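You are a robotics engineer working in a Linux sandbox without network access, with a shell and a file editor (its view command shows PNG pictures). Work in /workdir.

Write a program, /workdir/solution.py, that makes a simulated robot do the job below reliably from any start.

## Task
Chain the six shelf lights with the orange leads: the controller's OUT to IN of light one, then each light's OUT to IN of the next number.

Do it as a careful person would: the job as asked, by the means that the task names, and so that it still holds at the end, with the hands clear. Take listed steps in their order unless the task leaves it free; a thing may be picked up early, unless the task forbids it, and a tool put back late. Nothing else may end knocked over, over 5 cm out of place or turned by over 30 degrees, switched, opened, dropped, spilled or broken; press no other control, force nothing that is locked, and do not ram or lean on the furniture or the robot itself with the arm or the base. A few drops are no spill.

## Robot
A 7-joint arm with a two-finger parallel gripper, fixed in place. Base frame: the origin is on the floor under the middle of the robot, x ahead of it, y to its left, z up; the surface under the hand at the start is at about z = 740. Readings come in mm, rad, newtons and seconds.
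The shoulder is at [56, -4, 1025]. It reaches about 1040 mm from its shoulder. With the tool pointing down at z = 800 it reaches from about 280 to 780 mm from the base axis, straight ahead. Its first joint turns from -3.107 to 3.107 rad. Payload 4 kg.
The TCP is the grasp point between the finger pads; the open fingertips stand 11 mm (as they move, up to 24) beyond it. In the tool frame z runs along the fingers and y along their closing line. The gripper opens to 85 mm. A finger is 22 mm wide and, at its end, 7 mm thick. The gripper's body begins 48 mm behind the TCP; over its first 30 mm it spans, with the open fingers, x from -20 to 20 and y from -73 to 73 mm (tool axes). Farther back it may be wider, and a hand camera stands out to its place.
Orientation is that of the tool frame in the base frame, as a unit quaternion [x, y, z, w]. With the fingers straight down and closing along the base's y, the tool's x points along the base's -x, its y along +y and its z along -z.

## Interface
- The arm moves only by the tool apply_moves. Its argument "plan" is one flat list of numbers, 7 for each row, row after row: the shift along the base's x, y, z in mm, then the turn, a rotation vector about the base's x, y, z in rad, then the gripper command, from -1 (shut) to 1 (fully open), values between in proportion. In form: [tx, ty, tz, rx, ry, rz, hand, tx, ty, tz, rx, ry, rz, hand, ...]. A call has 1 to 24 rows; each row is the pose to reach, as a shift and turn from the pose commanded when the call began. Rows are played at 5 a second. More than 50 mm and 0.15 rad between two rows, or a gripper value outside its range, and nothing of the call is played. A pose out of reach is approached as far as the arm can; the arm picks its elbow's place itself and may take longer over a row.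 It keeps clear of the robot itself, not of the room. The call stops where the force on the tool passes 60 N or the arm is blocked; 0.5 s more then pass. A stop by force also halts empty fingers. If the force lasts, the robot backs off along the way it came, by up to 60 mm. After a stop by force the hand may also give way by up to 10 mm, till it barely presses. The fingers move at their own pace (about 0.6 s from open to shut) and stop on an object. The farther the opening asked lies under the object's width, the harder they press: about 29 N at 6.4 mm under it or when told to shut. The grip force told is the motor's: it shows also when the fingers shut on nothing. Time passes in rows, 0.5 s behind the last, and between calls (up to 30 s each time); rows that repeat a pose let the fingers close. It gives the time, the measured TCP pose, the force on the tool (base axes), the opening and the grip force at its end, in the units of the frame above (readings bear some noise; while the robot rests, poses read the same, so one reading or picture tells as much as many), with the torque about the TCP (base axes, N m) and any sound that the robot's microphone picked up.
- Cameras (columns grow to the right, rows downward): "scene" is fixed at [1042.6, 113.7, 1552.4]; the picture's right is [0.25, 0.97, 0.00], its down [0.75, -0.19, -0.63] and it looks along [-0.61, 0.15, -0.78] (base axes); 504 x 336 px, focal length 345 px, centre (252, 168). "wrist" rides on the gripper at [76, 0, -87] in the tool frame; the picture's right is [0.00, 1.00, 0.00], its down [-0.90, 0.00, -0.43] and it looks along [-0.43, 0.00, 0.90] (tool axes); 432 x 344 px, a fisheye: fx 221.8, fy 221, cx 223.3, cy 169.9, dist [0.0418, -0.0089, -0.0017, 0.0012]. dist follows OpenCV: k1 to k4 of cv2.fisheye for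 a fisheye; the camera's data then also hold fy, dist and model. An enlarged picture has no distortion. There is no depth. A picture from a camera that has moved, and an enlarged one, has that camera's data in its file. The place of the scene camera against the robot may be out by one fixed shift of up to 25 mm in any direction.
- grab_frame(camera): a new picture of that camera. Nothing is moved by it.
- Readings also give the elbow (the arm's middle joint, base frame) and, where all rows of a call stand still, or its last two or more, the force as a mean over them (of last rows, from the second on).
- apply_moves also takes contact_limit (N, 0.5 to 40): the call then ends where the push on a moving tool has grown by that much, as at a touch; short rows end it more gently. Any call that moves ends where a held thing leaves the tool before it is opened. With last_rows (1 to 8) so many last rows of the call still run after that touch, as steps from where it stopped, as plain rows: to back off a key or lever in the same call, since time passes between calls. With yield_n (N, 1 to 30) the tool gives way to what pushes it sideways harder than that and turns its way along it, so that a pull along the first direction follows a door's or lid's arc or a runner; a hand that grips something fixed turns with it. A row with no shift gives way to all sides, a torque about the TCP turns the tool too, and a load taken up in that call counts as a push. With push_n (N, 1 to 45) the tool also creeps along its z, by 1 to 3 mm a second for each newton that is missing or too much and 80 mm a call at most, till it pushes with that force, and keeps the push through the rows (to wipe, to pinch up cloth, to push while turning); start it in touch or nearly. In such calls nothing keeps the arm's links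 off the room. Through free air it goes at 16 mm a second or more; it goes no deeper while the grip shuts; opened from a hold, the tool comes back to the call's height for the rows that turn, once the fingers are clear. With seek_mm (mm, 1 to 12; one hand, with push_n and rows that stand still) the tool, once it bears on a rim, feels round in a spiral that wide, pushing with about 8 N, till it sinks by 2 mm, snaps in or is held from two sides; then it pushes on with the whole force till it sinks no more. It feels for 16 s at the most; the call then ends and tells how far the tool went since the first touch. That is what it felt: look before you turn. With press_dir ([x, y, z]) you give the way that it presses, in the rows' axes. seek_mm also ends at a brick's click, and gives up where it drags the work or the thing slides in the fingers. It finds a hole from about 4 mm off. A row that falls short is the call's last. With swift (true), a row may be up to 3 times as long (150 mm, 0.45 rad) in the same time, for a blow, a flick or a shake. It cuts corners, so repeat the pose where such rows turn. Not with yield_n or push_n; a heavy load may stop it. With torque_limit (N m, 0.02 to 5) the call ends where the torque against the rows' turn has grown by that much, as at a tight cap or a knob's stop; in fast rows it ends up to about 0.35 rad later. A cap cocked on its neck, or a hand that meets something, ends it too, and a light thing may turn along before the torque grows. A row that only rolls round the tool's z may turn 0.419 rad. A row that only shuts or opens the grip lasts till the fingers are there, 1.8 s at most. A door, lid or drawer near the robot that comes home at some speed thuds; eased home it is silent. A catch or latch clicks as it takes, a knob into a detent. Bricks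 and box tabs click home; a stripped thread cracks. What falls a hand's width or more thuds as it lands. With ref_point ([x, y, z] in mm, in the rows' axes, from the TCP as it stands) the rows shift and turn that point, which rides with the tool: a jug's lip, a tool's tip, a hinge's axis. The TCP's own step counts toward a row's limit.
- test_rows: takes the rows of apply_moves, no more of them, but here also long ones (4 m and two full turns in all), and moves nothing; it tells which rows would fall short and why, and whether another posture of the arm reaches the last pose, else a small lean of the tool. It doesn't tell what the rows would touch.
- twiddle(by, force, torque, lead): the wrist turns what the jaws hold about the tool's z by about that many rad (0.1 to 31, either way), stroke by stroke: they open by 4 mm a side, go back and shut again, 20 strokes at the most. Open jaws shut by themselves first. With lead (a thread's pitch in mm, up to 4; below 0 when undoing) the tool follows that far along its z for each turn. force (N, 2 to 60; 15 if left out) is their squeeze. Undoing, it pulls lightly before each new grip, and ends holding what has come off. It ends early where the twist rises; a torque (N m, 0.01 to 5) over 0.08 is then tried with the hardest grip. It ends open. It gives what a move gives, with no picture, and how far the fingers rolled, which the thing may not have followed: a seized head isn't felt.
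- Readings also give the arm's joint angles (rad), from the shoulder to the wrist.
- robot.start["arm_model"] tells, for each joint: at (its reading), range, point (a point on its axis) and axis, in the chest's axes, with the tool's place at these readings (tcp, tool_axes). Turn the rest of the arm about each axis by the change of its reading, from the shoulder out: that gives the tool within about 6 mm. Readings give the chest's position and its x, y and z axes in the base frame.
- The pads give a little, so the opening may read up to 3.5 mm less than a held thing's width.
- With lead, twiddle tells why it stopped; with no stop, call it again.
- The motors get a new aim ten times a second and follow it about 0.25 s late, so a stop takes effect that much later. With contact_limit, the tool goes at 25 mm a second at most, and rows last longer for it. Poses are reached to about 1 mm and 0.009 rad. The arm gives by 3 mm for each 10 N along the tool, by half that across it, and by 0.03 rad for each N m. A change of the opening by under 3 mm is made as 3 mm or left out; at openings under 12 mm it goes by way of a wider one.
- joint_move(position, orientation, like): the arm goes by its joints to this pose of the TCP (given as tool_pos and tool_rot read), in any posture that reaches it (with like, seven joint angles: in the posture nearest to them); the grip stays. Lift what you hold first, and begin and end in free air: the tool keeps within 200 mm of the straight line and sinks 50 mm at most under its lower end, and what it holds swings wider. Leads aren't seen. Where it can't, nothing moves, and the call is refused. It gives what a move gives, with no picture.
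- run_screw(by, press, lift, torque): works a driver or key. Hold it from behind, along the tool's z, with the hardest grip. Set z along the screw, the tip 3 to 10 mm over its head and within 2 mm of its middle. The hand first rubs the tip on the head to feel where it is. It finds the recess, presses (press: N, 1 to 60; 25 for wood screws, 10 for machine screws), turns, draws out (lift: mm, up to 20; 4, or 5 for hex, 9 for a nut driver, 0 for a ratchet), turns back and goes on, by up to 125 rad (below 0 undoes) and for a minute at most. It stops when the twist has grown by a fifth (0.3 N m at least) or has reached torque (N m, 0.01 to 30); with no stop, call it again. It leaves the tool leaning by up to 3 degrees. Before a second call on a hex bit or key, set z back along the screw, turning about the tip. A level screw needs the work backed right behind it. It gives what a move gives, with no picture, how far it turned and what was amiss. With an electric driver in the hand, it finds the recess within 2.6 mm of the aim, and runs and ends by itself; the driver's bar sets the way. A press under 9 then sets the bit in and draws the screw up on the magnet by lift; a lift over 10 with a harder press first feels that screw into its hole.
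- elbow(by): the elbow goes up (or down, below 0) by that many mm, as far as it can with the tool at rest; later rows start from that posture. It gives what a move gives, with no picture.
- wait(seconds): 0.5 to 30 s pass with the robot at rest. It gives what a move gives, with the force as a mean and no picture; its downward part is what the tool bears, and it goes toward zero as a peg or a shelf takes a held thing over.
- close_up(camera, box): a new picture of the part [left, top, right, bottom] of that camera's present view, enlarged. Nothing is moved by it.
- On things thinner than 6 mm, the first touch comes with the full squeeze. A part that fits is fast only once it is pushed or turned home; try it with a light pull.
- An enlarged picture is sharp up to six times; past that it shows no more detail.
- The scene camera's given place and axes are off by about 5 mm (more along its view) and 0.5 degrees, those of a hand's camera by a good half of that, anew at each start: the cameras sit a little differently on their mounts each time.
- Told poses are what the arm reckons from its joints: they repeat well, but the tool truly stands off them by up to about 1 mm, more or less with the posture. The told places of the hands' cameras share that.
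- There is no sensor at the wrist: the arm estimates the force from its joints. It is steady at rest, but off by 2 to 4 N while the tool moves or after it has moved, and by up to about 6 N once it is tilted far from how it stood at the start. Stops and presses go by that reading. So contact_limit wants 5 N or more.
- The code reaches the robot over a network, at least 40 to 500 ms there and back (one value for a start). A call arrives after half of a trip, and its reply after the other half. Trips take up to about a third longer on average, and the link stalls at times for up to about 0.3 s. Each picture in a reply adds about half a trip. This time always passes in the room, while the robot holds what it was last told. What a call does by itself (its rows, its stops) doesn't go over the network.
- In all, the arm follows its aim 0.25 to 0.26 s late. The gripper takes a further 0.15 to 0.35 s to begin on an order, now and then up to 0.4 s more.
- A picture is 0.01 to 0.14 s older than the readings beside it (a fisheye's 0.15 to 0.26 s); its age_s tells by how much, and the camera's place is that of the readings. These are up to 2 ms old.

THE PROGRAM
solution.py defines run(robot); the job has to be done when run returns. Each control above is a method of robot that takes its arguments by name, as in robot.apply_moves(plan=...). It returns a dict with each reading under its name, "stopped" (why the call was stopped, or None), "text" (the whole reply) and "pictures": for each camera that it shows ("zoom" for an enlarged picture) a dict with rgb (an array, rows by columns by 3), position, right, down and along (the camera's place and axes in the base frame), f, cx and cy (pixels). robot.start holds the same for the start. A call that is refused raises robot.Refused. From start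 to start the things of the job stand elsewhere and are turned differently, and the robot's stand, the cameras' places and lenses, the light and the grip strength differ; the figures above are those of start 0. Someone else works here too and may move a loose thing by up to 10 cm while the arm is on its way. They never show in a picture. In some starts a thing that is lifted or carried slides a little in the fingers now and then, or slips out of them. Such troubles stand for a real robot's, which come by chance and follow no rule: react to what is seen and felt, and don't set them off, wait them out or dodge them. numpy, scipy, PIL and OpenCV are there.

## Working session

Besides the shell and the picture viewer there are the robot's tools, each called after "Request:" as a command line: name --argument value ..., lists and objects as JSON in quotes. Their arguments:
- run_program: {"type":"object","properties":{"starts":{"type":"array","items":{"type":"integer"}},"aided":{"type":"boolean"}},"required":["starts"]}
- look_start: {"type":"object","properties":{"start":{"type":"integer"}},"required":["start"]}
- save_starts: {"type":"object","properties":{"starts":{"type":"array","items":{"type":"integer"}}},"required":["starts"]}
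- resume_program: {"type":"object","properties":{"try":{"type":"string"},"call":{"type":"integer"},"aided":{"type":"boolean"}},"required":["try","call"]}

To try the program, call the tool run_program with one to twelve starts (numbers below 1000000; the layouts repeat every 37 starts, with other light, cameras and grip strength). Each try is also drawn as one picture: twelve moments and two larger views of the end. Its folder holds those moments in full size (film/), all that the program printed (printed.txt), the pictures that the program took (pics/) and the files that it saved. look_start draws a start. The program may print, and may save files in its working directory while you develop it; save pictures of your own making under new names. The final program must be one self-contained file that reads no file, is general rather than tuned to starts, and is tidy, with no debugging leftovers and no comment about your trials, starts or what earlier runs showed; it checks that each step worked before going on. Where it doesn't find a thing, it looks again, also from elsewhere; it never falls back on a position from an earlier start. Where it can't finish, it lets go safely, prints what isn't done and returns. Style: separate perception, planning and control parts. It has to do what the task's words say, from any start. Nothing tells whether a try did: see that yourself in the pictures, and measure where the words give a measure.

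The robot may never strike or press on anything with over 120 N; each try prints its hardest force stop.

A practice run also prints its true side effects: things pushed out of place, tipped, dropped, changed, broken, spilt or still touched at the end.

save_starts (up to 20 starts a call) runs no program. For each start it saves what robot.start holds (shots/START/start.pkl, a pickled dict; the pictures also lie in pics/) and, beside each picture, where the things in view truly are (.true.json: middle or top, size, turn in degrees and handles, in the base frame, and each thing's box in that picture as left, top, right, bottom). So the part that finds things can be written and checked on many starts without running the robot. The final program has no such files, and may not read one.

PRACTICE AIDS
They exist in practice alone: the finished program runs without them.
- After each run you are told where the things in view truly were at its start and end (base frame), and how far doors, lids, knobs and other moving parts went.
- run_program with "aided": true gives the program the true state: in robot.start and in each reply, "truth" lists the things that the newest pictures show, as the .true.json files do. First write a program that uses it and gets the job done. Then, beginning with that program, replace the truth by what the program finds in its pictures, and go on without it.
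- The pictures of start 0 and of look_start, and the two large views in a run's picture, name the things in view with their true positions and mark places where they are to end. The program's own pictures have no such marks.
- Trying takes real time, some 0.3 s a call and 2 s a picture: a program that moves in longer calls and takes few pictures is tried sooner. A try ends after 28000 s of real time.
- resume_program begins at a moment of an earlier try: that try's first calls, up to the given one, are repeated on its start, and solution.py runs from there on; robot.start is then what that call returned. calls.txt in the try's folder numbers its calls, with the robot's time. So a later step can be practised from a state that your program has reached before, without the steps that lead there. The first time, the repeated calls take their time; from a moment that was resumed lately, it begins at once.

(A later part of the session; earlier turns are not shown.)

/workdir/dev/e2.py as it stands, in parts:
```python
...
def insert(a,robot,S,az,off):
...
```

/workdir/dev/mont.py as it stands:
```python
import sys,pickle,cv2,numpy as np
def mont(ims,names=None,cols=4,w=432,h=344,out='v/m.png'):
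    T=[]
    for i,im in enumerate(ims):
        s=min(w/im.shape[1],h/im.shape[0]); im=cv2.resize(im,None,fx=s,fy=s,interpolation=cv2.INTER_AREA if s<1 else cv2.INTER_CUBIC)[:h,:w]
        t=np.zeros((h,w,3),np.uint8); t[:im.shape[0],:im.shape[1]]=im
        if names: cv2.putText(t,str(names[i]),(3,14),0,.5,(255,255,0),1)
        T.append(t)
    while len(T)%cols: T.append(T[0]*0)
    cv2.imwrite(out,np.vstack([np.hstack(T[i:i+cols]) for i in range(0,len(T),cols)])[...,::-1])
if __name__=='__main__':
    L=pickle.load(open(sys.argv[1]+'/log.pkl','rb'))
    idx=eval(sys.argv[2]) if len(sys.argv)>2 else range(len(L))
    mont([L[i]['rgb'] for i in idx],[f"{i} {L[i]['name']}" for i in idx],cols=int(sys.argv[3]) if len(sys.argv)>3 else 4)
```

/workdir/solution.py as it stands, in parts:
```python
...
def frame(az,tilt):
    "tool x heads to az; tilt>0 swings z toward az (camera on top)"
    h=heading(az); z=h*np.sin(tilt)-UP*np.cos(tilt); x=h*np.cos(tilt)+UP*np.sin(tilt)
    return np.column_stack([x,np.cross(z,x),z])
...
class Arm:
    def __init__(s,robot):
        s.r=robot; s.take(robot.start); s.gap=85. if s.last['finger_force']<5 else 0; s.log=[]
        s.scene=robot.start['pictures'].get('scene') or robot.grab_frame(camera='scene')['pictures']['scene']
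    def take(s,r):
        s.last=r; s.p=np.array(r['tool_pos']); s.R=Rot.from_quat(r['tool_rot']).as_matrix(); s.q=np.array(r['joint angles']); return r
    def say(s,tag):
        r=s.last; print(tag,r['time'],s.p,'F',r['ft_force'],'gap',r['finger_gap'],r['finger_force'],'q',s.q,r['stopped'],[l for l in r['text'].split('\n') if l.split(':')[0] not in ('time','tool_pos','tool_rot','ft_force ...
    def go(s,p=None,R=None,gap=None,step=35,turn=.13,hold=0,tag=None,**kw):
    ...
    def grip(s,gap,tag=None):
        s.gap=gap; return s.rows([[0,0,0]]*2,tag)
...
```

```bash
cd /workdir; df -h . | tail -1; mkdir -p src
cat > src/10_base.py <<'E'
"""Chain six shelf lights with the orange leads.

Perception reads the board and rebuilds plugs and cords in space from several
hand-camera views.  Planning chooses leads, grips and the lean of the hand.
Control moves the arm, seats the plugs and checks every step.

A plug is held slantwise, its pin toward the camera side of the hand, so that
it can be taken from the table and pushed down into a socket with one grip.
Lengths are in mm, angles in rad, places in the base frame.
"""
import itertools
from dataclasses import dataclass, field

import cv2
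import numpy as np
from scipy import ndimage
from scipy.optimize import least_squares, linear_sum_assignment
from scipy.spatial import cKDTree
from scipy.spatial.transform import Rotation

DEG = np.pi / 180
UP = np.array([0.0, 0.0, 1.0])

# The robot.
SURFACE_GUESS = 740.0
SHOULDER = np.array([60.0, 0.0, 1025.0])
UPPER_ARM, FOREARM, WRIST_TO_TCP = 421.0, 314.0, 310.0
WRIST_BEND_LIMIT = 2.0
FULL_GAP = 85.0
FINGERTIP, FINGER_HALF_WIDTH = 24.0, 11.0
CAMERA_AT = np.array([76.0, 0.0, -87.0])
CAMERA_PITCH = np.arcsin(0.43)

# A plug, along its axis from its middle, and its cord.
PIN_TIP, BODY_FRONT, BODY_REAR, TAIL_END = 22.0, 12.0, -14.0, -22.0
BODY_HALF, BODY_ROUNDING, PIN_RADIUS = 6.0, 1.8, 2.6
TAIL_RADII = (4.2, 3.2)
CORD_RADIUS, CORD_LENGTH = 2.0, 252.0
PIN_LENGTH = PIN_TIP - BODY_FRONT

# The board.
TOP_HEIGHT, PLATE_HEIGHT = 36.5, 11.0
LENS_DIAMETER, SOCKET_SPACING = 18.0, 72.0


class StepFailed(Exception):
    """A step did not have the result that it was meant to have."""


# --------------------------------------------------------------------------
# Geometry
# --------------------------------------------------------------------------

def norm(v):
    return np.linalg.norm(v, axis=-1)


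def unit(v):
    v = np.asarray(v, float)
    return v / np.maximum(norm(v), 1e-9)[..., None]


def level(v):
    return np.asarray(v, float) * [1, 1, 0]


def heading(angle):
    return np.array([np.cos(angle), np.sin(angle), 0.0])


def bearing(v):
    return float(np.arctan2(v[1], v[0]))


def outward(point):
    """The bearing of a point as seen from the shoulder."""
    return bearing(point - SHOULDER)


def wrap(angle, around=0.0):
    return around + (angle - around + np.pi) % (2 * np.pi) - np.pi


def turn(rotvec):
    return Rotation.from_rotvec(rotvec).as_matrix()


def box_distance(offset, half):
    """Signed distance of points from a box, given their offset from its middle."""
    q = np.abs(offset) - half
    return norm(np.maximum(q, 0)) + np.minimum(q.max(axis=-1), 0)


def nearest_distance(points, cloud):
    if len(cloud) == 0:
        return np.full(np.shape(points)[:-1], np.inf)
    return cKDTree(cloud).query(points)[0]


class Pose:
    """A TCP pose.  Azimuth is the bearing of the hand's camera side, counted
    on without wrapping; tilt swings the fingers toward it; roll, sideways."""

    DOWN = np.diag([1.0, -1.0, -1.0])

    def __init__(self, position, azimuth, tilt=0.0, roll=0.0):
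        self.position = np.array(position, float)
        self.angles = np.array([azimuth, tilt, roll], float)
        self.azimuth, self.tilt, self.roll = self.angles
        self.axes = Rotation.from_euler("ZXY", [azimuth, roll, -tilt]).as_matrix() @ self.DOWN

    @classmethod
    def from_axes(cls, position, axes, azimuth_near):
        azimuth, roll, pitch = Rotation.from_matrix(axes @ cls.DOWN).as_euler("ZXY")
        return cls(position, wrap(azimuth, azimuth_near), -pitch, roll)

    @classmethod
    def placing(cls, tool_point, at, *angles):
        """The pose that brings a point of the tool frame to a given place."""
        return cls(at - cls(at, *angles).axes @ tool_point, *angles)

    def shifted(self, by):
        return Pose(self.position + by, *self.angles)

    def at_height(self, z):
        return self.shifted(UP * (z - self.position[2]))

    def toward(self, other, share):
        return Pose(self.position + share * (other.position - self.position),
                    *(self.angles + share * (other.angles - self.angles)))

    def to_base(self, points):
        return self.position + points @ self.axes.T

    def to_tool(self, points):
        return (points - self.position) @ self.axes


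def densify(poses, step, swing):
    """The poses after the first, filled in so that no step is longer than asked."""
    dense = []
    for a, b in zip(poses, poses[1:]):
        change = np.abs(b.angles - a.angles)
        angle = np.hypot(change[0] + 0.5 * change[1] * (abs(a.roll) + abs(b.roll)), norm(change[1:]))
        count = int(max(norm(b.position - a.position) / step, angle / swing)) + 1
        dense += [a.toward(b, (i + 1) / count) for i in range(count)]
    return dense


@dataclass
class Plug:
    """A plug's middle and axes; the third axis runs toward the pin."""
    centre: np.ndarray
    axes: np.ndarray
    misfit: float = 0.0

    @classmethod
    def along(cls, centre, direction, roll=0.0):
        direction = unit(direction)
        side = np.cross(UP, direction)
        side = turn(direction * roll) @ unit(side if norm(side) > 1e-3 else [0, 1, 0])
        return cls(np.array(centre, float), np.column_stack([np.cross(side, direction), side, direction]))

    @property
    def direction(self):
        return self.axes[:, 2]

    def point(self, s):
        return self.centre + np.multiply.outer(s, self.direction)


E
cat > src/20_view.py <<'E'
# --------------------------------------------------------------------------
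# Perception: pictures
# --------------------------------------------------------------------------

class View:
    """A picture without distortion, with its camera.  `mount` is the camera's
    true shift and turn against what the robot tells, in the camera's axes."""

    def __init__(self, picture, mount=(0,) * 6, white=(1, 1, 1)):
        self.picture = picture
        told = np.column_stack([picture["right"], picture["down"], picture["along"]])
        self.position = picture["position"] + told @ mount[:3]
        self.axes = told @ turn(mount[3:])
        self.focal = picture["f"]
        self.centre = np.array([picture["cx"], picture["cy"]]) - 0.5
        self.rgb = picture["rgb"].astype(np.float32) / np.float32(white)

    def project(self, points):
        """Pixels of points, and the size of a pixel at each of them."""
        local = (points - self.position) @ self.axes
        depth = np.maximum(local[..., 2:], 1.0)
        return self.centre + self.focal * local[..., :2] / depth, depth[..., 0] / self.focal

    def rays(self, pixels):
        xy = (np.asarray(pixels, float) - self.centre) / self.focal
        return unit(xy @ self.axes[:, :2].T + self.axes[:, 2])

    def on_level(self, pixels, z):
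        rays = self.rays(pixels)
        return self.position + rays * (z - self.position[2]) / rays[..., 2:]

    def colours(self, grid):
        """The picture as seen at a grid of points; black outside of it."""
        pixels = self.project(grid)[0].astype(np.float32)
        return cv2.remap(self.rgb, pixels[..., 0], pixels[..., 1], cv2.INTER_LINEAR)


def plan_grid(middle, right, half_width, half_height, pitch):
    """Points of a level rectangle, in the order of a picture taken from above."""
    xs = np.arange(-half_width, half_width + pitch / 2, pitch)
    ys = np.arange(half_height, -half_height - pitch / 2, -pitch)
    return middle + xs[None, :, None] * right + ys[:, None, None] * np.cross(UP, right)


def grid_point(grid, x, y):
    return grid[0, 0] + x * (grid[0, 1] - grid[0, 0]) + y * (grid[1, 0] - grid[0, 0])


def disc(diameter):
    size = int(diameter) | 1
    return cv2.getStructuringElement(cv2.MORPH_ELLIPSE, (size, size))


def fisheye_pixels(camera, slopes):
    """Pixels of the plain hand-camera picture for rays given as (x/z, y/z)."""
    radius = np.maximum(norm(slopes), 1e-9)[..., None]
    angle = np.arctan(radius)
    bent = angle * (1 + sum(k * angle ** (2 * i + 2) for i, k in enumerate(camera["dist"])))
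    return slopes * bent / radius * [camera["f"], camera["fy"]] + [camera["cx"], camera["cy"]]


def stitch(pictures):
    """Join enlarged pictures that were taken from one place into one."""
    if len(pictures) == 1:
        return pictures[0]
    focal = max(p["f"] for p in pictures)
    low = np.min([-np.array([p["cx"], p["cy"]]) / p["f"] for p in pictures], axis=0)
    high = np.max([(p["rgb"].shape[1::-1] - np.array([p["cx"], p["cy"]])) / p["f"] for p in pictures], axis=0)
    width, height = ((high - low) * focal).astype(int)
    cx, cy = -low * focal
    rgb = np.zeros((height, width, 3), np.uint8)
    for p in pictures:
        k = focal / p["f"]
        matrix = np.array([[k, 0, cx - 0.5 - k * (p["cx"] - 0.5)], [0, k, cy - 0.5 - k * (p["cy"] - 0.5)]])
        cv2.warpAffine(np.ascontiguousarray(p["rgb"], np.uint8), matrix, (int(width), int(height)),
                       dst=rgb, borderMode=cv2.BORDER_TRANSPARENT)
    return {**pictures[0], "rgb": rgb, "f": focal, "cx": cx, "cy": cy}


E
cat > src/60_arm.py <<'E'
# --------------------------------------------------------------------------
# Control: arm and camera
# --------------------------------------------------------------------------

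class Arm:
    """Moves the tool along lists of poses and keeps the newest readings."""

    MAX_ROWS = 24

    def __init__(self, robot):
        self.robot = robot
        self.opening = FULL_GAP
        start = robot.start
        self.note(start, outward(np.array(start["tool_pos"])) + start["joint angles"][6])

    def note(self, reply, azimuth_near):
        self.reply = reply
        axes = Rotation.from_quat(reply["tool_rot"]).as_matrix()
        self.pose = Pose.from_axes(reply["tool_pos"], axes, azimuth_near)
        self.gap = reply["finger_gap"]
        self.force = np.array(reply["ft_force"], float)
        return reply

    def rows(self, poses):
        rows, last = [], np.zeros(3)
        for pose in poses:
            short = Rotation.from_matrix(pose.axes @ self.pose.axes.T).as_rotvec()
            last = min(short, short - 2 * np.pi * unit(short), key=lambda w: norm(w - last))
            rows.append([*(pose.position - self.pose.position), *last, 2 * self.opening / FULL_GAP - 1])
        return np.round(rows, 4)

    def play(self, poses, **options):
        reply = self.robot.apply_moves(plan=self.rows(poses).ravel().tolist(), **options)
        return self.note(reply, (self.pose.azimuth + poses[-1].azimuth) / 2)

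    def follow(self, poses, step=35.0, settle=0, **options):
        """Go through the poses; tell whether the last one was reached."""
        todo = densify([self.pose, *poses], step, 0.115) + [poses[-1]] * settle
        while todo:
            turns = norm(self.rows(todo[:self.MAX_ROWS])[:, 3:6])
            count = int(np.argmax(turns > 1.8)) or len(turns)
            reply = self.play(todo[:count], **options)
            if reply["stopped"] or not self.is_at(todo[count - 1]):
                return False
            todo = todo[count:]
        return True

    def is_at(self, pose):
        angle = Rotation.from_matrix(pose.axes @ self.pose.axes.T).magnitude()
        return norm(pose.position - self.pose.position) < 8 and angle < 0.03

    def can_follow(self, poses):
        for coarseness in (1, 1.5, 2, 3, 5, 100):
            dense = densify([self.pose, *poses], 250 * coarseness, 0.35 * coarseness)
            if len(dense) <= self.MAX_ROWS:
                break
        try:
            return "would fall short" not in self.robot.test_rows(plan=self.rows(dense).ravel().tolist())["text"]
        except self.robot.Refused:
            return False

    def set_opening(self, opening):
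        if opening != self.opening:
            self.opening = opening
            self.play([self.pose] * 2)

    def reposture(self, pose):
        """Go to a pose in free air by the joints, ending with the elbow up."""
        base = outward(pose.position)
        posture = [base, 0.6, 0.0, 1.4, 0.0, 1.1, float(np.clip(pose.azimuth - base, -3, 3))]
        try:
            reply = self.robot.joint_move(position=pose.position.tolist(), like=posture,
                                          orientation=Rotation.from_matrix(pose.axes).as_quat().tolist())
        except self.robot.Refused:
            return False
        self.note(reply, pose.azimuth)
        return self.is_at(pose)

    def travel(self, pose, settle=0):
        """Move the empty hand between poses that are high above the work."""
        if self.can_follow([pose]) and self.follow([pose], settle=settle):
            return True
        return self.reposture(pose) and self.follow([pose], settle=settle)


class HandCamera:
    """Takes enlarged pictures of chosen places with the camera on the hand."""

    FREE_VIEW = np.array([[-1.0, -0.88], [1.0, 0.15]])

    def __init__(self, arm):
        self.arm = arm
        self.lens = arm.robot.grab_frame(camera="wrist")["pictures"]["wrist"]
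        self.mount, self.white = np.zeros(6), np.ones(3)
        told = View(self.lens)
        self.place, self.axes = arm.pose.to_tool(told.position), arm.pose.axes.T @ told.axes

    def slopes(self, points):
        local = (self.arm.pose.to_tool(points) - self.place) @ self.axes - self.mount[:3]
        return local[..., :2] / np.maximum(local[..., 2:], 1.0)

    def square(self, middle, half):
        corners = fisheye_pixels(self.lens, middle + half * np.array([[-1, -1], [1, -1], [-1, 1], [1, 1]]))
        xs, ys = np.sort(np.clip(corners, 0, self.lens["rgb"].shape[1::-1]), axis=0).T
        box = [int(xs[1]), int(ys[1]), int(np.ceil(xs[2])), int(np.ceil(ys[2]))]
        return self.arm.robot.close_up(camera="wrist", box=box)["pictures"]["zoom"]

    def detail(self, point, radius):
        """A view of what lies within a radius of a point, fingers and all."""
        depth = (self.arm.pose.to_tool(point) - self.place) @ self.axes[:, 2]
        return View(self.square(self.slopes(point), radius / depth), self.mount, self.white)

    def cover(self, points):
        """A view of the given points, as far as the open fingers leave them free."""
        slopes = self.slopes(points)
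        low, high = np.clip([slopes.min(axis=0), slopes.max(axis=0)], *self.FREE_VIEW)
        width, height = np.maximum(high - low, 0.2)
        count = 2 if width > max(0.9, 1.2 * height) else 1
        half = max(width / count + 0.04, height) / 2
        middle = (low + high) / 2
        shifts = (np.arange(count) - (count - 1) / 2) * width / count
        picture = stitch([self.square(middle + [shift, 0], half) for shift in shifts])
        last_row = int(picture["cy"] + picture["f"] * self.FREE_VIEW[1, 1])
        return View({**picture, "rgb": picture["rgb"][:max(last_row, 8)]}, self.mount, self.white)

    def tour(self, poses, points):
        """Views of the given points from each of the poses that can be reached."""
        self.arm.opening = FULL_GAP
        return [self.cover(points) for pose in poses if self.arm.travel(pose, settle=2)]


E
cat > src/50_reach.py <<'E'
# --------------------------------------------------------------------------
# Planning: reach and viewpoints
# --------------------------------------------------------------------------

def reach_margin(pose):
    """How far a pose lies inside of the arm's reach with the elbow up, in mm."""
    arm = pose.position - WRIST_TO_TCP * pose.axes[:, 2] - SHOULDER
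    span = norm(arm)
    margin = min(UPPER_ARM + FOREARM - 8 - span, span - 290)
    if margin < 0:
        return margin
    along = (span ** 2 + UPPER_ARM ** 2 - FOREARM ** 2) / (2 * span)
    lift = unit(UP - unit(arm) * arm[2] / span)
    elbow = unit(arm) * along + lift * np.sqrt(UPPER_ARM ** 2 - along ** 2)
    bend = np.arccos(np.clip(unit(arm - elbow) @ pose.axes[:, 2], -1, 1))
    return min(margin, 200 * (WRIST_BEND_LIMIT - bend))


def aiming_pose(eye, target, azimuth):
    """The hand camera at `eye`, with the target amid the part of its view that is free of fingers."""
    ahead, aside, rise = turn(-UP * azimuth) @ unit(target - eye)
    return Pose.placing(CAMERA_AT, eye, azimuth, np.arcsin(ahead) + CAMERA_PITCH - 16 * DEG, np.arctan2(aside, -rise))


def viewpoints(target, eye_height, count=3, spread=22 * DEG, phase=0.0, twists=(0.0,)):
    """Poses on a cone round a target; the cone leans toward the robot as far as reach demands."""
    out = outward(target)
    for lean in np.arange(0, 50, 4) * DEG:
        poses = []
        for i in range(count):
            around = phase + np.pi + 2 * np.pi * i / count
            way = turn(heading(out - np.pi / 2) * lean) @ (UP + np.tan(spread) * heading(out + around))
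            eye = target + way * (eye_height - target[2]) / way[2]
            poses.append(aiming_pose(eye, target, out + twists[i % len(twists)]))
        reachable = [pose for pose in poses if reach_margin(pose) > 10]
        if len(reachable) == count or min(norm(level(p.position - SHOULDER)) for p in poses) < 330:
            break
    return reachable


def ring(middle, radius, count=12):
    return np.array([middle + radius * heading(2 * np.pi * i / count) for i in range(count)])


E
cat > src/30_board.py <<'E'
# --------------------------------------------------------------------------
# Perception: the board
# --------------------------------------------------------------------------

def warmth(rgb):
    return (rgb[..., 0] - rgb[..., 2]) / (rgb[..., 0] + rgb[..., 2] + 20)


def redness(rgb):
    return (rgb[..., 0] - rgb[..., 1]) / (rgb[..., 0] + rgb[..., 1] + 20)


def rough_board_place(view):
    """Where orange and blue crowd together in the scene picture, or None."""
    grid = plan_grid(UP * (SURFACE_GUESS + TOP_HEIGHT / 2), heading(0), 1100, 1100, 2.5)
    rgb = view.colours(grid)

    def density(mask, reach):
        return ndimage.gaussian_filter(cv2.resize(mask.astype(np.float32), (110, 110), interpolation=cv2.INTER_AREA), reach / 20)

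    orange = (redness(rgb) > 0.15) & (warmth(rgb) > 0.33)
    blue = (warmth(rgb) < -0.12) & (rgb[..., 2] > 1.15 * rgb[..., 1])
    score = density(orange, 130) * np.sqrt(density(blue, 110))
    if score.max() < 1e-4:
        return None
    row, column = np.unravel_index(score.argmax(), score.shape)
    return grid[8 * row + 4, 8 * column + 4] + UP * TOP_HEIGHT / 2


E
cat > dev/build.sh <<'E'
#!/bin/bash
cd /workdir
if [ "$1" = final ]; then cat src/*.py > solution.py; else cat src/*.py dev/hooks.py $1 > solution.py; fi
cat src/*.py > dev/sol.py
python3 -c "import ast;ast.parse(open('solution.py').read())"
E
chmod +x dev/build.sh; touch dev/hooks.py; dev/build.sh
cat > dev/t3.py <<'E'
import sys,pickle,json,time; sys.path.insert(0,'dev')
from sol import *
for i in range(12):
    d=pickle.load(open(f'shots/{i}/start.pkl','rb'))
    t=json.load(open(f'shots/{i}/pics/000_scene.true.json'))['things']
    t0=time.time(); print(i,rough_board_place(View(d['pictures']['scene'])),np.array(t[9]['centre'])+[110,110,0],round(time.time()-t0,2))
E
python3 dev/t3.py
```

```text
/dev/vda        252G  1.6G   80G   2% /
0 [570.  250.  776.5] [507. 392. 744.] 0.13
1 [670.  230.  776.5] [572. 407. 744.] 0.08
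2 [570.  290.  776.5] [516. 446. 744.] 0.08
3 [650.  210.  776.5] [629. 335. 744.] 0.08
4 [570.  210.  776.5] [537. 359. 744.] 0.08
5 [610.  270.  776.5] [488. 420. 744.] 0.08
6 [470.  370.  776.5] [555. 413. 744.] 0.08
7 [630.  350.  776.5] [502. 476. 744.] 0.08
8 [530.  310.  776.5] [628. 324. 744.] 0.08
9 [690.  210.  776.5] [605. 365. 744.] 0.07
10 [630.  150.  776.5] [515. 297. 744.] 0.08
11 [670.  250.  776.5] [640. 400. 744.] 0.08
```

```bash
cd /workdir; cat >> src/30_board.py <<'E'
def round_blobs(mask, smallest, largest):
    """Column, row and diameter of the round blobs in a mask."""
    count, labels, stats, _ = cv2.connectedComponentsWithStats(mask.astype(np.uint8), connectivity=4)
    for label in range(1, count):
        x, y, width, height, area = stats[label]
        diameter = 2 * np.sqrt(area / np.pi)
        if smallest <= diameter <= largest and max(width, height) < 1.5 * diameter:
            rows, columns = np.nonzero(labels[y:y + height, x:x + width] == label)
            spreads = np.linalg.eigvalsh(np.cov(columns, rows))
            if spreads[1] < 1.7 * spreads[0] and spreads.sum() < 1.12 * diameter ** 2 / 8:
                yield x + columns.mean(), y + rows.mean(), diameter


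def ring_colour(view, middle, radius):
    return np.median(view.colours(ring(middle, radius, 24)[None])[0], axis=0)


def find_lenses(view, middle, half=420):
    """The amber lenses of the lights: warm discs on pale housings."""
    grid = plan_grid(middle, heading(0), half, half, 1.0)
    warm = cv2.GaussianBlur(warmth(view.colours(grid)), (0, 0), 1.0)
    lenses = []
    for threshold in (0.35, 0.25, 0.45, 0.15):
        for x, y, _ in round_blobs(ndimage.binary_fill_holes(warm > threshold), 0.78 * LENS_DIAMETER, 1.3 * LENS_DIAMETER):
            point = grid_point(grid, x, y)
            around = ring_colour(view, point, 0.8 * LENS_DIAMETER)
            pale = abs(warmth(around)) < 0.15 and around[2] > 1.4 * ring_colour(view, point, 5)[2]
            if pale and nearest_distance(point, lenses) > LENS_DIAMETER:
                lenses.append(point)
    return lenses


def find_holes(view, middle, half=290, pitch=0.5):
    """Pixels of the sockets: small dark discs on a pale ground."""
    grid = plan_grid(middle, heading(0), half, half, pitch)
    grey = cv2.GaussianBlur(view.colours(grid).min(axis=2), (0, 0), 0.4 / pitch)
    ground = cv2.morphologyEx(grey, cv2.MORPH_CLOSE, disc(13 / pitch))
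    depth = ground - grey
    deepest = cv2.dilate(depth, disc(7 / pitch))
    mask = (depth > 0.45 * deepest) & (deepest > 0.14 * ground) & (ground > 0.45 * np.percentile(ground, 99.5))
    holes = [grid_point(grid, x, y) for x, y, _ in round_blobs(filled_spots(mask, pitch), 6 / pitch, 11.8 / pitch)]
    holes = [h for h in holes if abs(warmth(ring_colour(view, h, 2))) < 0.25
             and ring_colour(view, h, 1.5).sum() < 0.88 * ring_colour(view, h, 8).sum()]
    return view.project(np.reshape(holes, (-1, 3)))[0]


def filled_spots(mask, pitch):
    """Close the bright line that a socket's metal rim draws inside of its dark spot."""
    return cv2.morphologyEx(mask.astype(np.uint8), cv2.MORPH_CLOSE, disc(2.5 / pitch))


E
cat > dev/e7.py <<'E'
import pickle,time
def run(robot):
    t0=time.time()
    arm=Arm(robot); cam=HandCamera(arm)
    scene=View(robot.start['pictures']['scene'])
    mid=rough_board_place(scene)
    px=scene.project(ring(mid,380))[0]; lo=np.maximum(px.min(0),0); hi=np.minimum(px.max(0),[504,336])
    sv=View(robot.close_up(camera='scene',box=[int(v) for v in (*lo,*hi)])['pictures']['zoom'])
    L=find_lenses(sv,mid); print(len(L))
    if L: mid=np.mean(L,0)
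    out={'scene':sv.picture,'mid':mid}
    P=viewpoints(mid,1090,6,24*DEG,0,np.array([0,-100,-100,0,100,100])*DEG)
    print(len(P))
    V=cam.tour(P,ring(mid,215)); out['cal']=[v.picture for v in V]; print(len(V),arm.reply['time'])
    out['fingers']=cam.detail(arm.pose.position,60).picture; out['fpose']=(arm.pose.position,arm.pose.axes,arm.gap)
    u=heading(-45*DEG)
    out['sur']=[]
    for m in (mid-u*60-np.cross(UP,u)*60,mid+u*330):
        m=m-UP*36
        P=viewpoints(m,1140,3,20*DEG); V=cam.tour(P,ring(m,280)); out['sur'].append([v.picture for v in V]); print(len(P),len(V),arm.reply['time'],arm.reply['joint angles'])
    pickle.dump(out,open('out.pkl','wb'))
    print(time.time()-t0)
E
dev/build.sh dev/e7.py
cat > dev/t3.py <<'E'
import sys,pickle,json,time; sys.path.insert(0,'dev')
from sol import *
for i in range(12):
    d=pickle.load(open(f'shots/{i}/start.pkl','rb'))
    m=rough_board_place(View(d['pictures']['scene']))
    v=View(pickle.load(open(f'runs/003_start{i}/out.pkl','rb'))[0]['pictures']['zoom'])
    t0=time.time(); L=find_lenses(v,m); m=np.mean(L,0); print(i,len(L),len(find_holes(v,m)),round(time.time()-t0,2),len(viewpoints(m,1090,6,24*DEG,0,np.array([0,-100,-100,0,100,100])*DEG)),[p.angles.round(1)[1:] for p in viewpoints(m,1090,6,24*DEG,0,np.array([0,-100,-100,0,100,100])*DEG)][:3])
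E
python3 dev/t3.py
```

```text
0 6 15 0.67 5 [array([-0.3,  0.5]), array([-0.2,  0.1]), array([0.1, 0. ])]
1 6 13 0.66 5 [array([-0.3,  0.5]), array([-0.2,  0.1]), array([0.1, 0. ])]
2 6 15 0.61 5 [array([-0.3,  0.6]), array([-0.2,  0.1]), array([0.2, 0. ])]
3 6 12 0.66 5 [array([-0.3,  0.6]), array([-0.2,  0.2]), array([ 0.2, -0. ])]
4 6 12 0.6 5 [array([-0.3,  0.4]), array([-0.2, -0. ]), array([0., 0.])]
5 6 15 0.61 5 [array([-0.3,  0.5]), array([-0.2,  0.1]), array([0.1, 0. ])]
6 6 13 0.64 5 [array([-0.3,  0.6]), array([-0.2,  0.1]), array([0.2, 0. ])]
7 6 14 0.59 5 [array([-0.3,  0.6]), array([-0.2,  0.2]), array([0.2, 0. ])]
8 6 13 0.59 5 [array([-0.3,  0.6]), array([-0.2,  0.2]), array([0.2, 0. ])]
9 6 12 0.56 5 [array([-0.3,  0.6]), array([-0.2,  0.1]), array([0.2, 0. ])]
10 6 14 0.44 5 [array([-0.3,  0.4]), array([-0.2, -0. ]), array([0., 0.])]
11 6 12 0.44 5 [array([-0.3,  0.7]), array([-0.2,  0.3]), array([0.3, 0. ])]
```

```bash
cd /workdir; python3 - <<'E'
s=open('src/50_reach.py').read()
a=s.index('def viewpoints'); b=s.index('def ring')
s=s[:a]+'''def viewpoints(target, eye_height, count=3, spread=22 * DEG, phase=0.0, twists=(0.0,)):
    """Poses on a cone round a target; the cone leans toward the robot as far as reach demands."""
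    out, best = outward(target), []
    for lean in np.array([0, 4, -4, 8, -8, 12, -12, 16, -16, 20, 24, 28, 32, 36, 40, 44]) * DEG:
        poses = []
        for i in range(count):
            across = heading(phase + np.pi + 2 * np.pi * i / count) * [0.8, 1, 0]
            way = turn(UP * out) @ turn([0, -lean, 0]) @ (UP + np.tan(spread) * across)
            eye = target + way * (eye_height - target[2]) / way[2]
            pose = aiming_pose(eye, target, out + twists[i % len(twists)])
            if reach_margin(pose) > 10 and norm(level(pose.position)) > 270:
                poses.append(pose)
        best = max(best, poses, key=len)
        if len(best) == count:
            break
    return best


'''+s[b:]
open('src/50_reach.py','w').write(s)
E
dev/build.sh dev/e7.py; python3 dev/t3.py | cut -c1-20 | tr '\n' ' '
```

```text
0 6 15 0.65 5 [array 1 6 13 0.52 6 [array 2 6 15 0.41 5 [array 3 6 12 0.44 5 [array 4 6 12 0.41 6 [array 5 6 15 0.42 6 [array 6 6 13 0.41 6 [array 7 6 14 0.42 5 [array 8 6 13 0.45 5 [array 9 6 12 0.42 6 [array 10 6 14 0.42 6 [arra 11 6 12 0.4 5 [array 
```

Request:
run_program --starts '[0,1,2,3,7,10,11]' --aided true

```text
start 0: the program ran to its end; ended at 44 s after 49 calls; force stops 0; side effects: none; picture: runs/010_start0/film.png
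truly, at the start (base frame, mm): orange lead middle [291.0, 507.0, 744.0]; orange plug middle [199.0, 395.0, 746.0], turned -39.0 degrees; orange plug middle [383.0, 618.0, 746.0], turned -39.0 degrees; orange lead middle [331.0, 235.0, 744.0]; orange plug middle [424.0, 124.0, 746.0], turned 40.0 degrees; orange plug middle [238.0, 346.0, 746.0], turned 40.0 degrees; orange lead middle [367.0, 261.0, 744.0]; orange plug middle [467.0, 157.0, 746.0], turned 44.0 degrees; orange plug middle [267.0, 366.0, 746.0], turned 44.0 degrees; orange lead middle [397.0, 282.0, 744.0]; orange plug middle [496.0, 176.0, 746.0], turned 43.0 degrees; orange plug middle [298.0, 388.0, 746.0], turned 43.0 degrees; orange lead middle [658.0, 202.0, 744.0]; orange plug middle [553.0, 103.0, 746.0], turned -47.0 degrees; orange plug middle [763.0, 302.0, 746.0], turned -47.0 degrees; orange lead middle [780.0, 233.0, 744.0]
truly, at the end (base frame, mm): orange lead middle [291.0, 507.0, 744.0]; orange plug middle [199.0, 395.0, 746.0], turned -39.0 degrees; orange plug middle [383.0, 618.0, 746.0], turned -39.0 degrees; orange lead middle [331.0, 235.0, 744.0]; orange plug middle [424.0, 124.0, 746.0], turned 40.0 degrees; orange lead middle [367.0, 261.0, 744.0]; orange plug middle [467.0, 157.0, 746.0], turned 44.0 degrees; orange lead middle [397.0, 282.0, 744.0]; orange plug middle [496.0, 176.0, 746.0], turned 43.0 degrees; orange lead middle [658.0, 202.0, 744.0]; orange plug middle [553.0, 103.0, 746.0], turned -47.0 degrees; orange plug middle [763.0, 302.0, 746.0], turned -47.0 degrees; orange lead middle [780.0, 233.0, 744.0]; orange plug middle [730.0, 97.0, 746.0], turned -20.0 degrees; orange plug middle [831.0, 369.0, 746.0], turned -20.0 degrees; scanner battery middle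 [813.0, 92.0, 746.0], turned 44.0 degrees
6
5
5 24.2
3 3 34.3 [1.014, 0.579, -0.351, 1.115, 0.471, 1.6, -0.504]
3 3 43.4 [0.557, 0.768, 0.068, 0.77, 0.284, 1.532, -0.264]
41.800782680511475

start 1: the program ran to its end; ended at 46 s after 53 calls; force stops 0; side effects: none; picture: runs/010_start1/film.png
truly, at the start (base frame, mm): orange lead middle [327.0, 523.0, 744.0]; orange plug middle [219.0, 427.0, 746.0], turned -48.0 degrees; orange plug middle [434.0, 620.0, 746.0], turned -48.0 degrees; orange lead middle [410.0, 227.0, 744.0]; orange plug middle [514.0, 127.0, 746.0], turned 46.0 degrees; orange plug middle [307.0, 328.0, 746.0], turned 46.0 degrees; orange lead middle [441.0, 255.0, 744.0]; orange plug middle [549.0, 159.0, 746.0], turned 48.0 degrees; orange plug middle [333.0, 351.0, 746.0], turned 48.0 degrees; orange lead middle [462.0, 297.0, 744.0]; orange plug middle [565.0, 195.0, 746.0], turned 45.0 degrees; orange plug middle [360.0, 399.0, 746.0], turned 45.0 degrees; orange lead middle [765.0, 251.0, 744.0]; orange plug middle [658.0, 153.0, 746.0], turned -47.0 degrees; orange plug middle [872.0, 349.0, 746.0], turned -47.0 degrees; orange lead middle [725.0, 185.0, 744.0]
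truly, at the end (base frame, mm): orange lead middle [327.0, 523.0, 744.0]; orange plug middle [219.0, 427.0, 746.0], turned -48.0 degrees; orange plug middle [434.0, 620.0, 746.0], turned -48.0 degrees; orange lead middle [410.0, 227.0, 744.0]; orange plug middle [514.0, 127.0, 746.0], turned 46.0 degrees; orange plug middle [307.0, 328.0, 746.0], turned 46.0 degrees; orange lead middle [441.0, 255.0, 744.0]; orange plug middle [549.0, 159.0, 746.0], turned 48.0 degrees; orange plug middle [333.0, 351.0, 746.0], turned 48.0 degrees; orange lead middle [462.0, 297.0, 744.0]; orange plug middle [565.0, 195.0, 746.0], turned 45.0 degrees; orange plug middle [360.0, 399.0, 746.0], turned 45.0 degrees; orange lead middle [765.0, 251.0, 744.0]; orange plug middle [658.0, 153.0, 746.0], turned -47.0 degrees; orange plug middle [872.0, 349.0, 746.0], turned -47.0 degrees; orange lead middle [725.0, 185.0, 744.0]
6
6
6 27.3
3 3 37.0 [1.18, 0.599, 0.12, 1.042, 0.23, 1.574, -0.319]
3 3 46.1 [0.56, 0.902, 0.295, 0.508, 0.096, 1.646, -0.154]
45.246493101119995

start 2: the program ran to its end; ended at 49 s after 49 calls; force stops 0; side effects: none; picture: runs/010_start2/film.png
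truly, at the start (base frame, mm): orange lead middle [308.0, 550.0, 744.0]; orange plug middle [203.0, 450.0, 746.0], turned -47.0 degrees; orange plug middle [414.0, 648.0, 746.0], turned -47.0 degrees; orange lead middle [427.0, 231.0, 744.0]; orange plug middle [521.0, 121.0, 746.0], turned 41.0 degrees; orange plug middle [333.0, 341.0, 746.0], turned 41.0 degrees; orange lead middle [361.0, 329.0, 744.0]; orange plug middle [457.0, 221.0, 746.0], turned 42.0 degrees; orange plug middle [265.0, 437.0, 746.0], turned 42.0 degrees; orange lead middle [406.0, 336.0, 744.0]; orange plug middle [503.0, 229.0, 746.0], turned 42.0 degrees; orange plug middle [309.0, 444.0, 746.0], turned 42.0 degrees; orange lead middle [679.0, 231.0, 744.0]; orange plug middle [575.0, 130.0, 746.0], turned -46.0 degrees; orange plug middle [782.0, 332.0, 746.0], turned -46.0 degrees; orange lead middle [784.0, 232.0, 744.0]
truly, at the end (base frame, mm): orange lead middle [308.0, 550.0, 744.0]; orange plug middle [203.0, 450.0, 746.0], turned -47.0 degrees; orange plug middle [414.0, 648.0, 746.0], turned -47.0 degrees; orange lead middle [427.0, 231.0, 744.0]; orange plug middle [521.0, 121.0, 746.0], turned 41.0 degrees; orange plug middle [333.0, 341.0, 746.0], turned 41.0 degrees; orange lead middle [361.0, 329.0, 744.0]; orange plug middle [457.0, 221.0, 746.0], turned 42.0 degrees; orange plug middle [265.0, 437.0, 746.0], turned 42.0 degrees; orange lead middle [406.0, 336.0, 744.0]; orange plug middle [503.0, 229.0, 746.0], turned 42.0 degrees; orange plug middle [309.0, 444.0, 746.0], turned 42.0 degrees; orange lead middle [679.0, 231.0, 744.0]; orange plug middle [575.0, 130.0, 746.0], turned -46.0 degrees; orange plug middle [782.0, 332.0, 746.0], turned -46.0 degrees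; orange lead middle [784.0, 232.0, 744.0]
6
5
5 26.1
3 3 37.5 [1.361, 0.679, 0.426, 0.929, 0.04, 1.602, -0.182]
3 3 47.9 [0.67, 0.902, 0.457, 0.529, -0.037, 1.63, -0.119]
48.12055969238281

start 3: the program ran to its end; ended at 51 s after 47 calls; force stops 0; side effects: none; picture: runs/010_start3/film.png
truly, at the start (base frame, mm): orange lead middle [343.0, 497.0, 744.0]; orange plug middle [238.0, 397.0, 746.0], turned -47.0 degrees; orange plug middle [449.0, 596.0, 746.0], turned -47.0 degrees; orange lead middle [497.0, 154.0, 744.0]; orange plug middle [585.0, 39.0, 746.0], turned 39.0 degrees; orange plug middle [428.0, 280.0, 746.0], turned 22.0 degrees; orange lead middle [441.0, 221.0, 744.0]; orange plug middle [547.0, 122.0, 746.0], turned 45.0 degrees; orange plug middle [340.0, 324.0, 746.0], turned 39.0 degrees; orange lead middle [519.0, 225.0, 744.0]; orange plug middle [623.0, 125.0, 746.0], turned 46.0 degrees; orange plug middle [414.0, 325.0, 746.0], turned 46.0 degrees; orange lead middle [851.0, 202.0, 744.0]; orange plug middle [725.0, 130.0, 746.0], turned -60.0 degrees; orange plug middle [975.0, 277.0, 746.0], turned -58.0 degrees; orange lead middle [772.0, 81.0, 744.0]
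truly, at the end (base frame, mm): orange lead middle [343.0, 497.0, 744.0]; orange plug middle [238.0, 397.0, 746.0], turned -47.0 degrees; orange plug middle [449.0, 596.0, 746.0], turned -47.0 degrees; orange lead middle [497.0, 154.0, 744.0]; orange plug middle [585.0, 39.0, 746.0], turned 39.0 degrees; orange plug middle [428.0, 280.0, 746.0], turned 22.0 degrees; orange lead middle [441.0, 221.0, 744.0]; orange plug middle [547.0, 122.0, 746.0], turned 45.0 degrees; orange plug middle [340.0, 324.0, 746.0], turned 39.0 degrees; orange lead middle [519.0, 225.0, 744.0]; orange plug middle [623.0, 125.0, 746.0], turned 46.0 degrees; orange plug middle [414.0, 325.0, 746.0], turned 46.0 degrees; orange lead middle [851.0, 202.0, 744.0]; orange plug middle [725.0, 130.0, 746.0], turned -60.0 degrees; orange plug middle [975.0, 277.0, 746.0], turned -58.0 degrees; orange lead middle [772.0, 81.0, 744.0]
6
5
5 24.4
3 3 38.0 [1.025, 0.698, 0.115, 0.862, 0.229, 1.642, -0.272]
3 3 50.0 [0.552, 0.829, 0.335, 0.716, 0.106, 1.386, -0.171]
46.61487603187561

start 7: the program ran to its end; ended at 47 s after 49 calls; force stops 0; side effects: none; picture: runs/010_start7/film.png
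truly, at the start (base frame, mm): orange lead middle [282.0, 573.0, 744.0]; orange plug middle [195.0, 458.0, 746.0], turned -37.0 degrees; orange plug middle [370.0, 688.0, 746.0], turned -37.0 degrees; orange lead middle [350.0, 287.0, 744.0]; orange plug middle [444.0, 177.0, 746.0], turned 40.0 degrees; orange plug middle [257.0, 398.0, 746.0], turned 40.0 degrees; orange lead middle [363.0, 335.0, 744.0]; orange plug middle [466.0, 233.0, 746.0], turned 45.0 degrees; orange plug middle [261.0, 438.0, 746.0], turned 45.0 degrees; orange lead middle [392.0, 366.0, 744.0]; orange plug middle [501.0, 271.0, 746.0], turned 49.0 degrees; orange plug middle [284.0, 462.0, 746.0], turned 49.0 degrees; orange lead middle [629.0, 281.0, 745.0]; orange plug middle [515.0, 191.0, 746.0], turned -50.0 degrees; orange plug middle [746.0, 365.0, 748.0], turned -55.0 degrees; orange lead middle [728.0, 358.0, 744.0]
truly, at the end (base frame, mm): orange lead middle [282.0, 573.0, 744.0]; orange plug middle [195.0, 458.0, 746.0], turned -37.0 degrees; orange plug middle [370.0, 688.0, 746.0], turned -37.0 degrees; orange lead middle [350.0, 287.0, 744.0]; orange plug middle [444.0, 177.0, 746.0], turned 40.0 degrees; orange plug middle [257.0, 398.0, 746.0], turned 40.0 degrees; orange lead middle [363.0, 335.0, 744.0]; orange plug middle [466.0, 233.0, 746.0], turned 45.0 degrees; orange plug middle [261.0, 438.0, 746.0], turned 45.0 degrees; orange lead middle [392.0, 366.0, 744.0]; orange plug middle [501.0, 271.0, 746.0], turned 49.0 degrees; orange plug middle [284.0, 462.0, 746.0], turned 49.0 degrees; orange lead middle [629.0, 281.0, 745.0]; orange plug middle [515.0, 191.0, 746.0], turned -50.0 degrees; orange plug middle [746.0, 365.0, 748.0], turned -55.0 degrees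; orange lead middle [728.0, 358.0, 744.0]
6
5
5 25.4
3 3 36.6 [1.41, 0.784, 0.515, 0.749, -0.049, 1.686, -0.122]
3 3 46.7 [0.74, 0.932, 0.511, 0.468, -0.091, 1.67, -0.101]
42.46026682853699

start 10: the program ran to its end; ended at 50 s after 54 calls; force stops 0; side effects: none; picture: runs/010_start10/film.png
truly, at the start (base frame, mm): orange lead middle [283.0, 433.0, 744.0]; orange plug middle [164.0, 352.0, 746.0], turned -56.0 degrees; orange plug middle [403.0, 515.0, 746.0], turned -56.0 degrees; orange lead middle [445.0, 77.0, 744.0]; orange plug middle [538.0, -34.0, 746.0], turned 42.0 degrees; orange plug middle [361.0, 195.0, 746.0], turned 33.0 degrees; orange lead middle [386.0, 156.0, 744.0]; orange plug middle [495.0, 60.0, 746.0], turned 49.0 degrees; orange plug middle [278.0, 252.0, 746.0], turned 49.0 degrees; orange lead middle [405.0, 187.0, 744.0]; orange plug middle [511.0, 88.0, 746.0], turned 47.0 degrees; orange plug middle [299.0, 286.0, 746.0], turned 47.0 degrees; orange lead middle [709.0, 43.0, 744.0]; orange plug middle [630.0, -77.0, 746.0], turned -38.0 degrees; orange plug middle [763.0, 176.0, 746.0], turned -15.0 degrees; orange lead middle [712.0, 110.0, 743.0]
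truly, at the end (base frame, mm): orange lead middle [283.0, 433.0, 744.0]; orange plug middle [164.0, 352.0, 746.0], turned -56.0 degrees; orange plug middle [403.0, 515.0, 746.0], turned -56.0 degrees; orange lead middle [445.0, 77.0, 744.0]; orange plug middle [538.0, -34.0, 746.0], turned 42.0 degrees; orange plug middle [361.0, 195.0, 746.0], turned 33.0 degrees; orange lead middle [386.0, 156.0, 744.0]; orange plug middle [495.0, 60.0, 746.0], turned 49.0 degrees; orange plug middle [278.0, 252.0, 746.0], turned 49.0 degrees; orange lead middle [405.0, 187.0, 744.0]; orange plug middle [511.0, 88.0, 746.0], turned 47.0 degrees; orange plug middle [299.0, 286.0, 746.0], turned 47.0 degrees; orange lead middle [709.0, 43.0, 744.0]; orange plug middle [630.0, -77.0, 746.0], turned -38.0 degrees; orange plug middle [763.0, 176.0, 746.0], turned -15.0 degrees; orange lead middle [712.0, 110.0, 743.0]
6
6
6 30.0
3 3 40.2 [0.958, 0.49, -0.108, 1.229, 0.339, 1.531, -0.449]
3 3 49.6 [0.429, 0.881, 0.194, 0.545, 0.185, 1.628, -0.188]
48.648006439208984

start 11: the program ran to its end; ended at 45 s after 47 calls; force stops 0; side effects: none; picture: runs/010_start11/film.png
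truly, at the start (base frame, mm): orange lead middle [402.0, 510.0, 744.0]; orange plug middle [317.0, 393.0, 746.0], turned -36.0 degrees; orange plug middle [488.0, 627.0, 746.0], turned -36.0 degrees; orange lead middle [503.0, 211.0, 744.0]; orange plug middle [599.0, 102.0, 746.0], turned 41.0 degrees; orange plug middle [408.0, 320.0, 746.0], turned 41.0 degrees; orange lead middle [505.0, 264.0, 744.0]; orange plug middle [607.0, 162.0, 746.0], turned 45.0 degrees; orange plug middle [403.0, 367.0, 746.0], turned 45.0 degrees; orange lead middle [530.0, 290.0, 744.0]; orange plug middle [633.0, 188.0, 746.0], turned 45.0 degrees; orange plug middle [428.0, 392.0, 746.0], turned 45.0 degrees; orange lead middle [869.0, 226.0, 743.0]; orange plug middle [741.0, 157.0, 746.0], turned -60.0 degrees; orange plug middle [992.0, 301.0, 746.0], turned -54.0 degrees; orange lead middle [764.0, 158.0, 746.0]
truly, at the end (base frame, mm): orange lead middle [402.0, 510.0, 744.0]; orange plug middle [317.0, 393.0, 746.0], turned -36.0 degrees; orange plug middle [488.0, 627.0, 746.0], turned -36.0 degrees; orange lead middle [503.0, 211.0, 744.0]; orange plug middle [599.0, 102.0, 746.0], turned 41.0 degrees; orange plug middle [408.0, 320.0, 746.0], turned 41.0 degrees; orange lead middle [505.0, 264.0, 744.0]; orange plug middle [607.0, 162.0, 746.0], turned 45.0 degrees; orange plug middle [403.0, 367.0, 746.0], turned 45.0 degrees; orange lead middle [530.0, 290.0, 744.0]; orange plug middle [633.0, 188.0, 746.0], turned 45.0 degrees; orange plug middle [428.0, 392.0, 746.0], turned 45.0 degrees; orange lead middle [869.0, 226.0, 743.0]; orange plug middle [741.0, 157.0, 746.0], turned -60.0 degrees; orange plug middle [992.0, 301.0, 746.0], turned -54.0 degrees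; orange lead middle [764.0, 158.0, 746.0]
6
5
5 24.4
3 3 35.0 [1.164, 0.888, 0.668, 0.56, -0.202, 1.785, -0.066]
3 3 44.4 [0.623, 0.951, 0.611, 0.506, -0.162, 1.487, -0.073]
42.76211595535278
```

```bash
cd /workdir
cat > dev/t4.py <<'E'
import sys,pickle,json,time; sys.path.insert(0,'dev')
from sol import *
from mont import mont
I=[]
for i,ks in ((1,(0,1,2)),(7,(3,4)),(11,(2,))):
    o=pickle.load(open(f'runs/010_start{i}/out.pkl','rb'))
    for k in ks:
        v=View(o['cal'][k]); im=v.picture['rgb'].copy()
        for h in find_holes(v,o['mid']): cv2.circle(im,tuple(h.astype(int)),9,(0,255,0),2)
        for h in find_lenses(v,o['mid']): cv2.circle(im,tuple(v.project(h)[0].astype(int)),14,(255,0,255),2)
        I.append(im); print(im.shape)
I+=[o['sur'][0][1]['rgb'],o['sur'][1][0]['rgb'],o['sur'][1][2]['rgb']]
mont(I,None,3,560,330)
E
python3 dev/t4.py
```

```text
(432, 722, 3)
(434, 719, 3)
(433, 738, 3)
(433, 739, 3)
(433, 695, 3)
(432, 735, 3)
```

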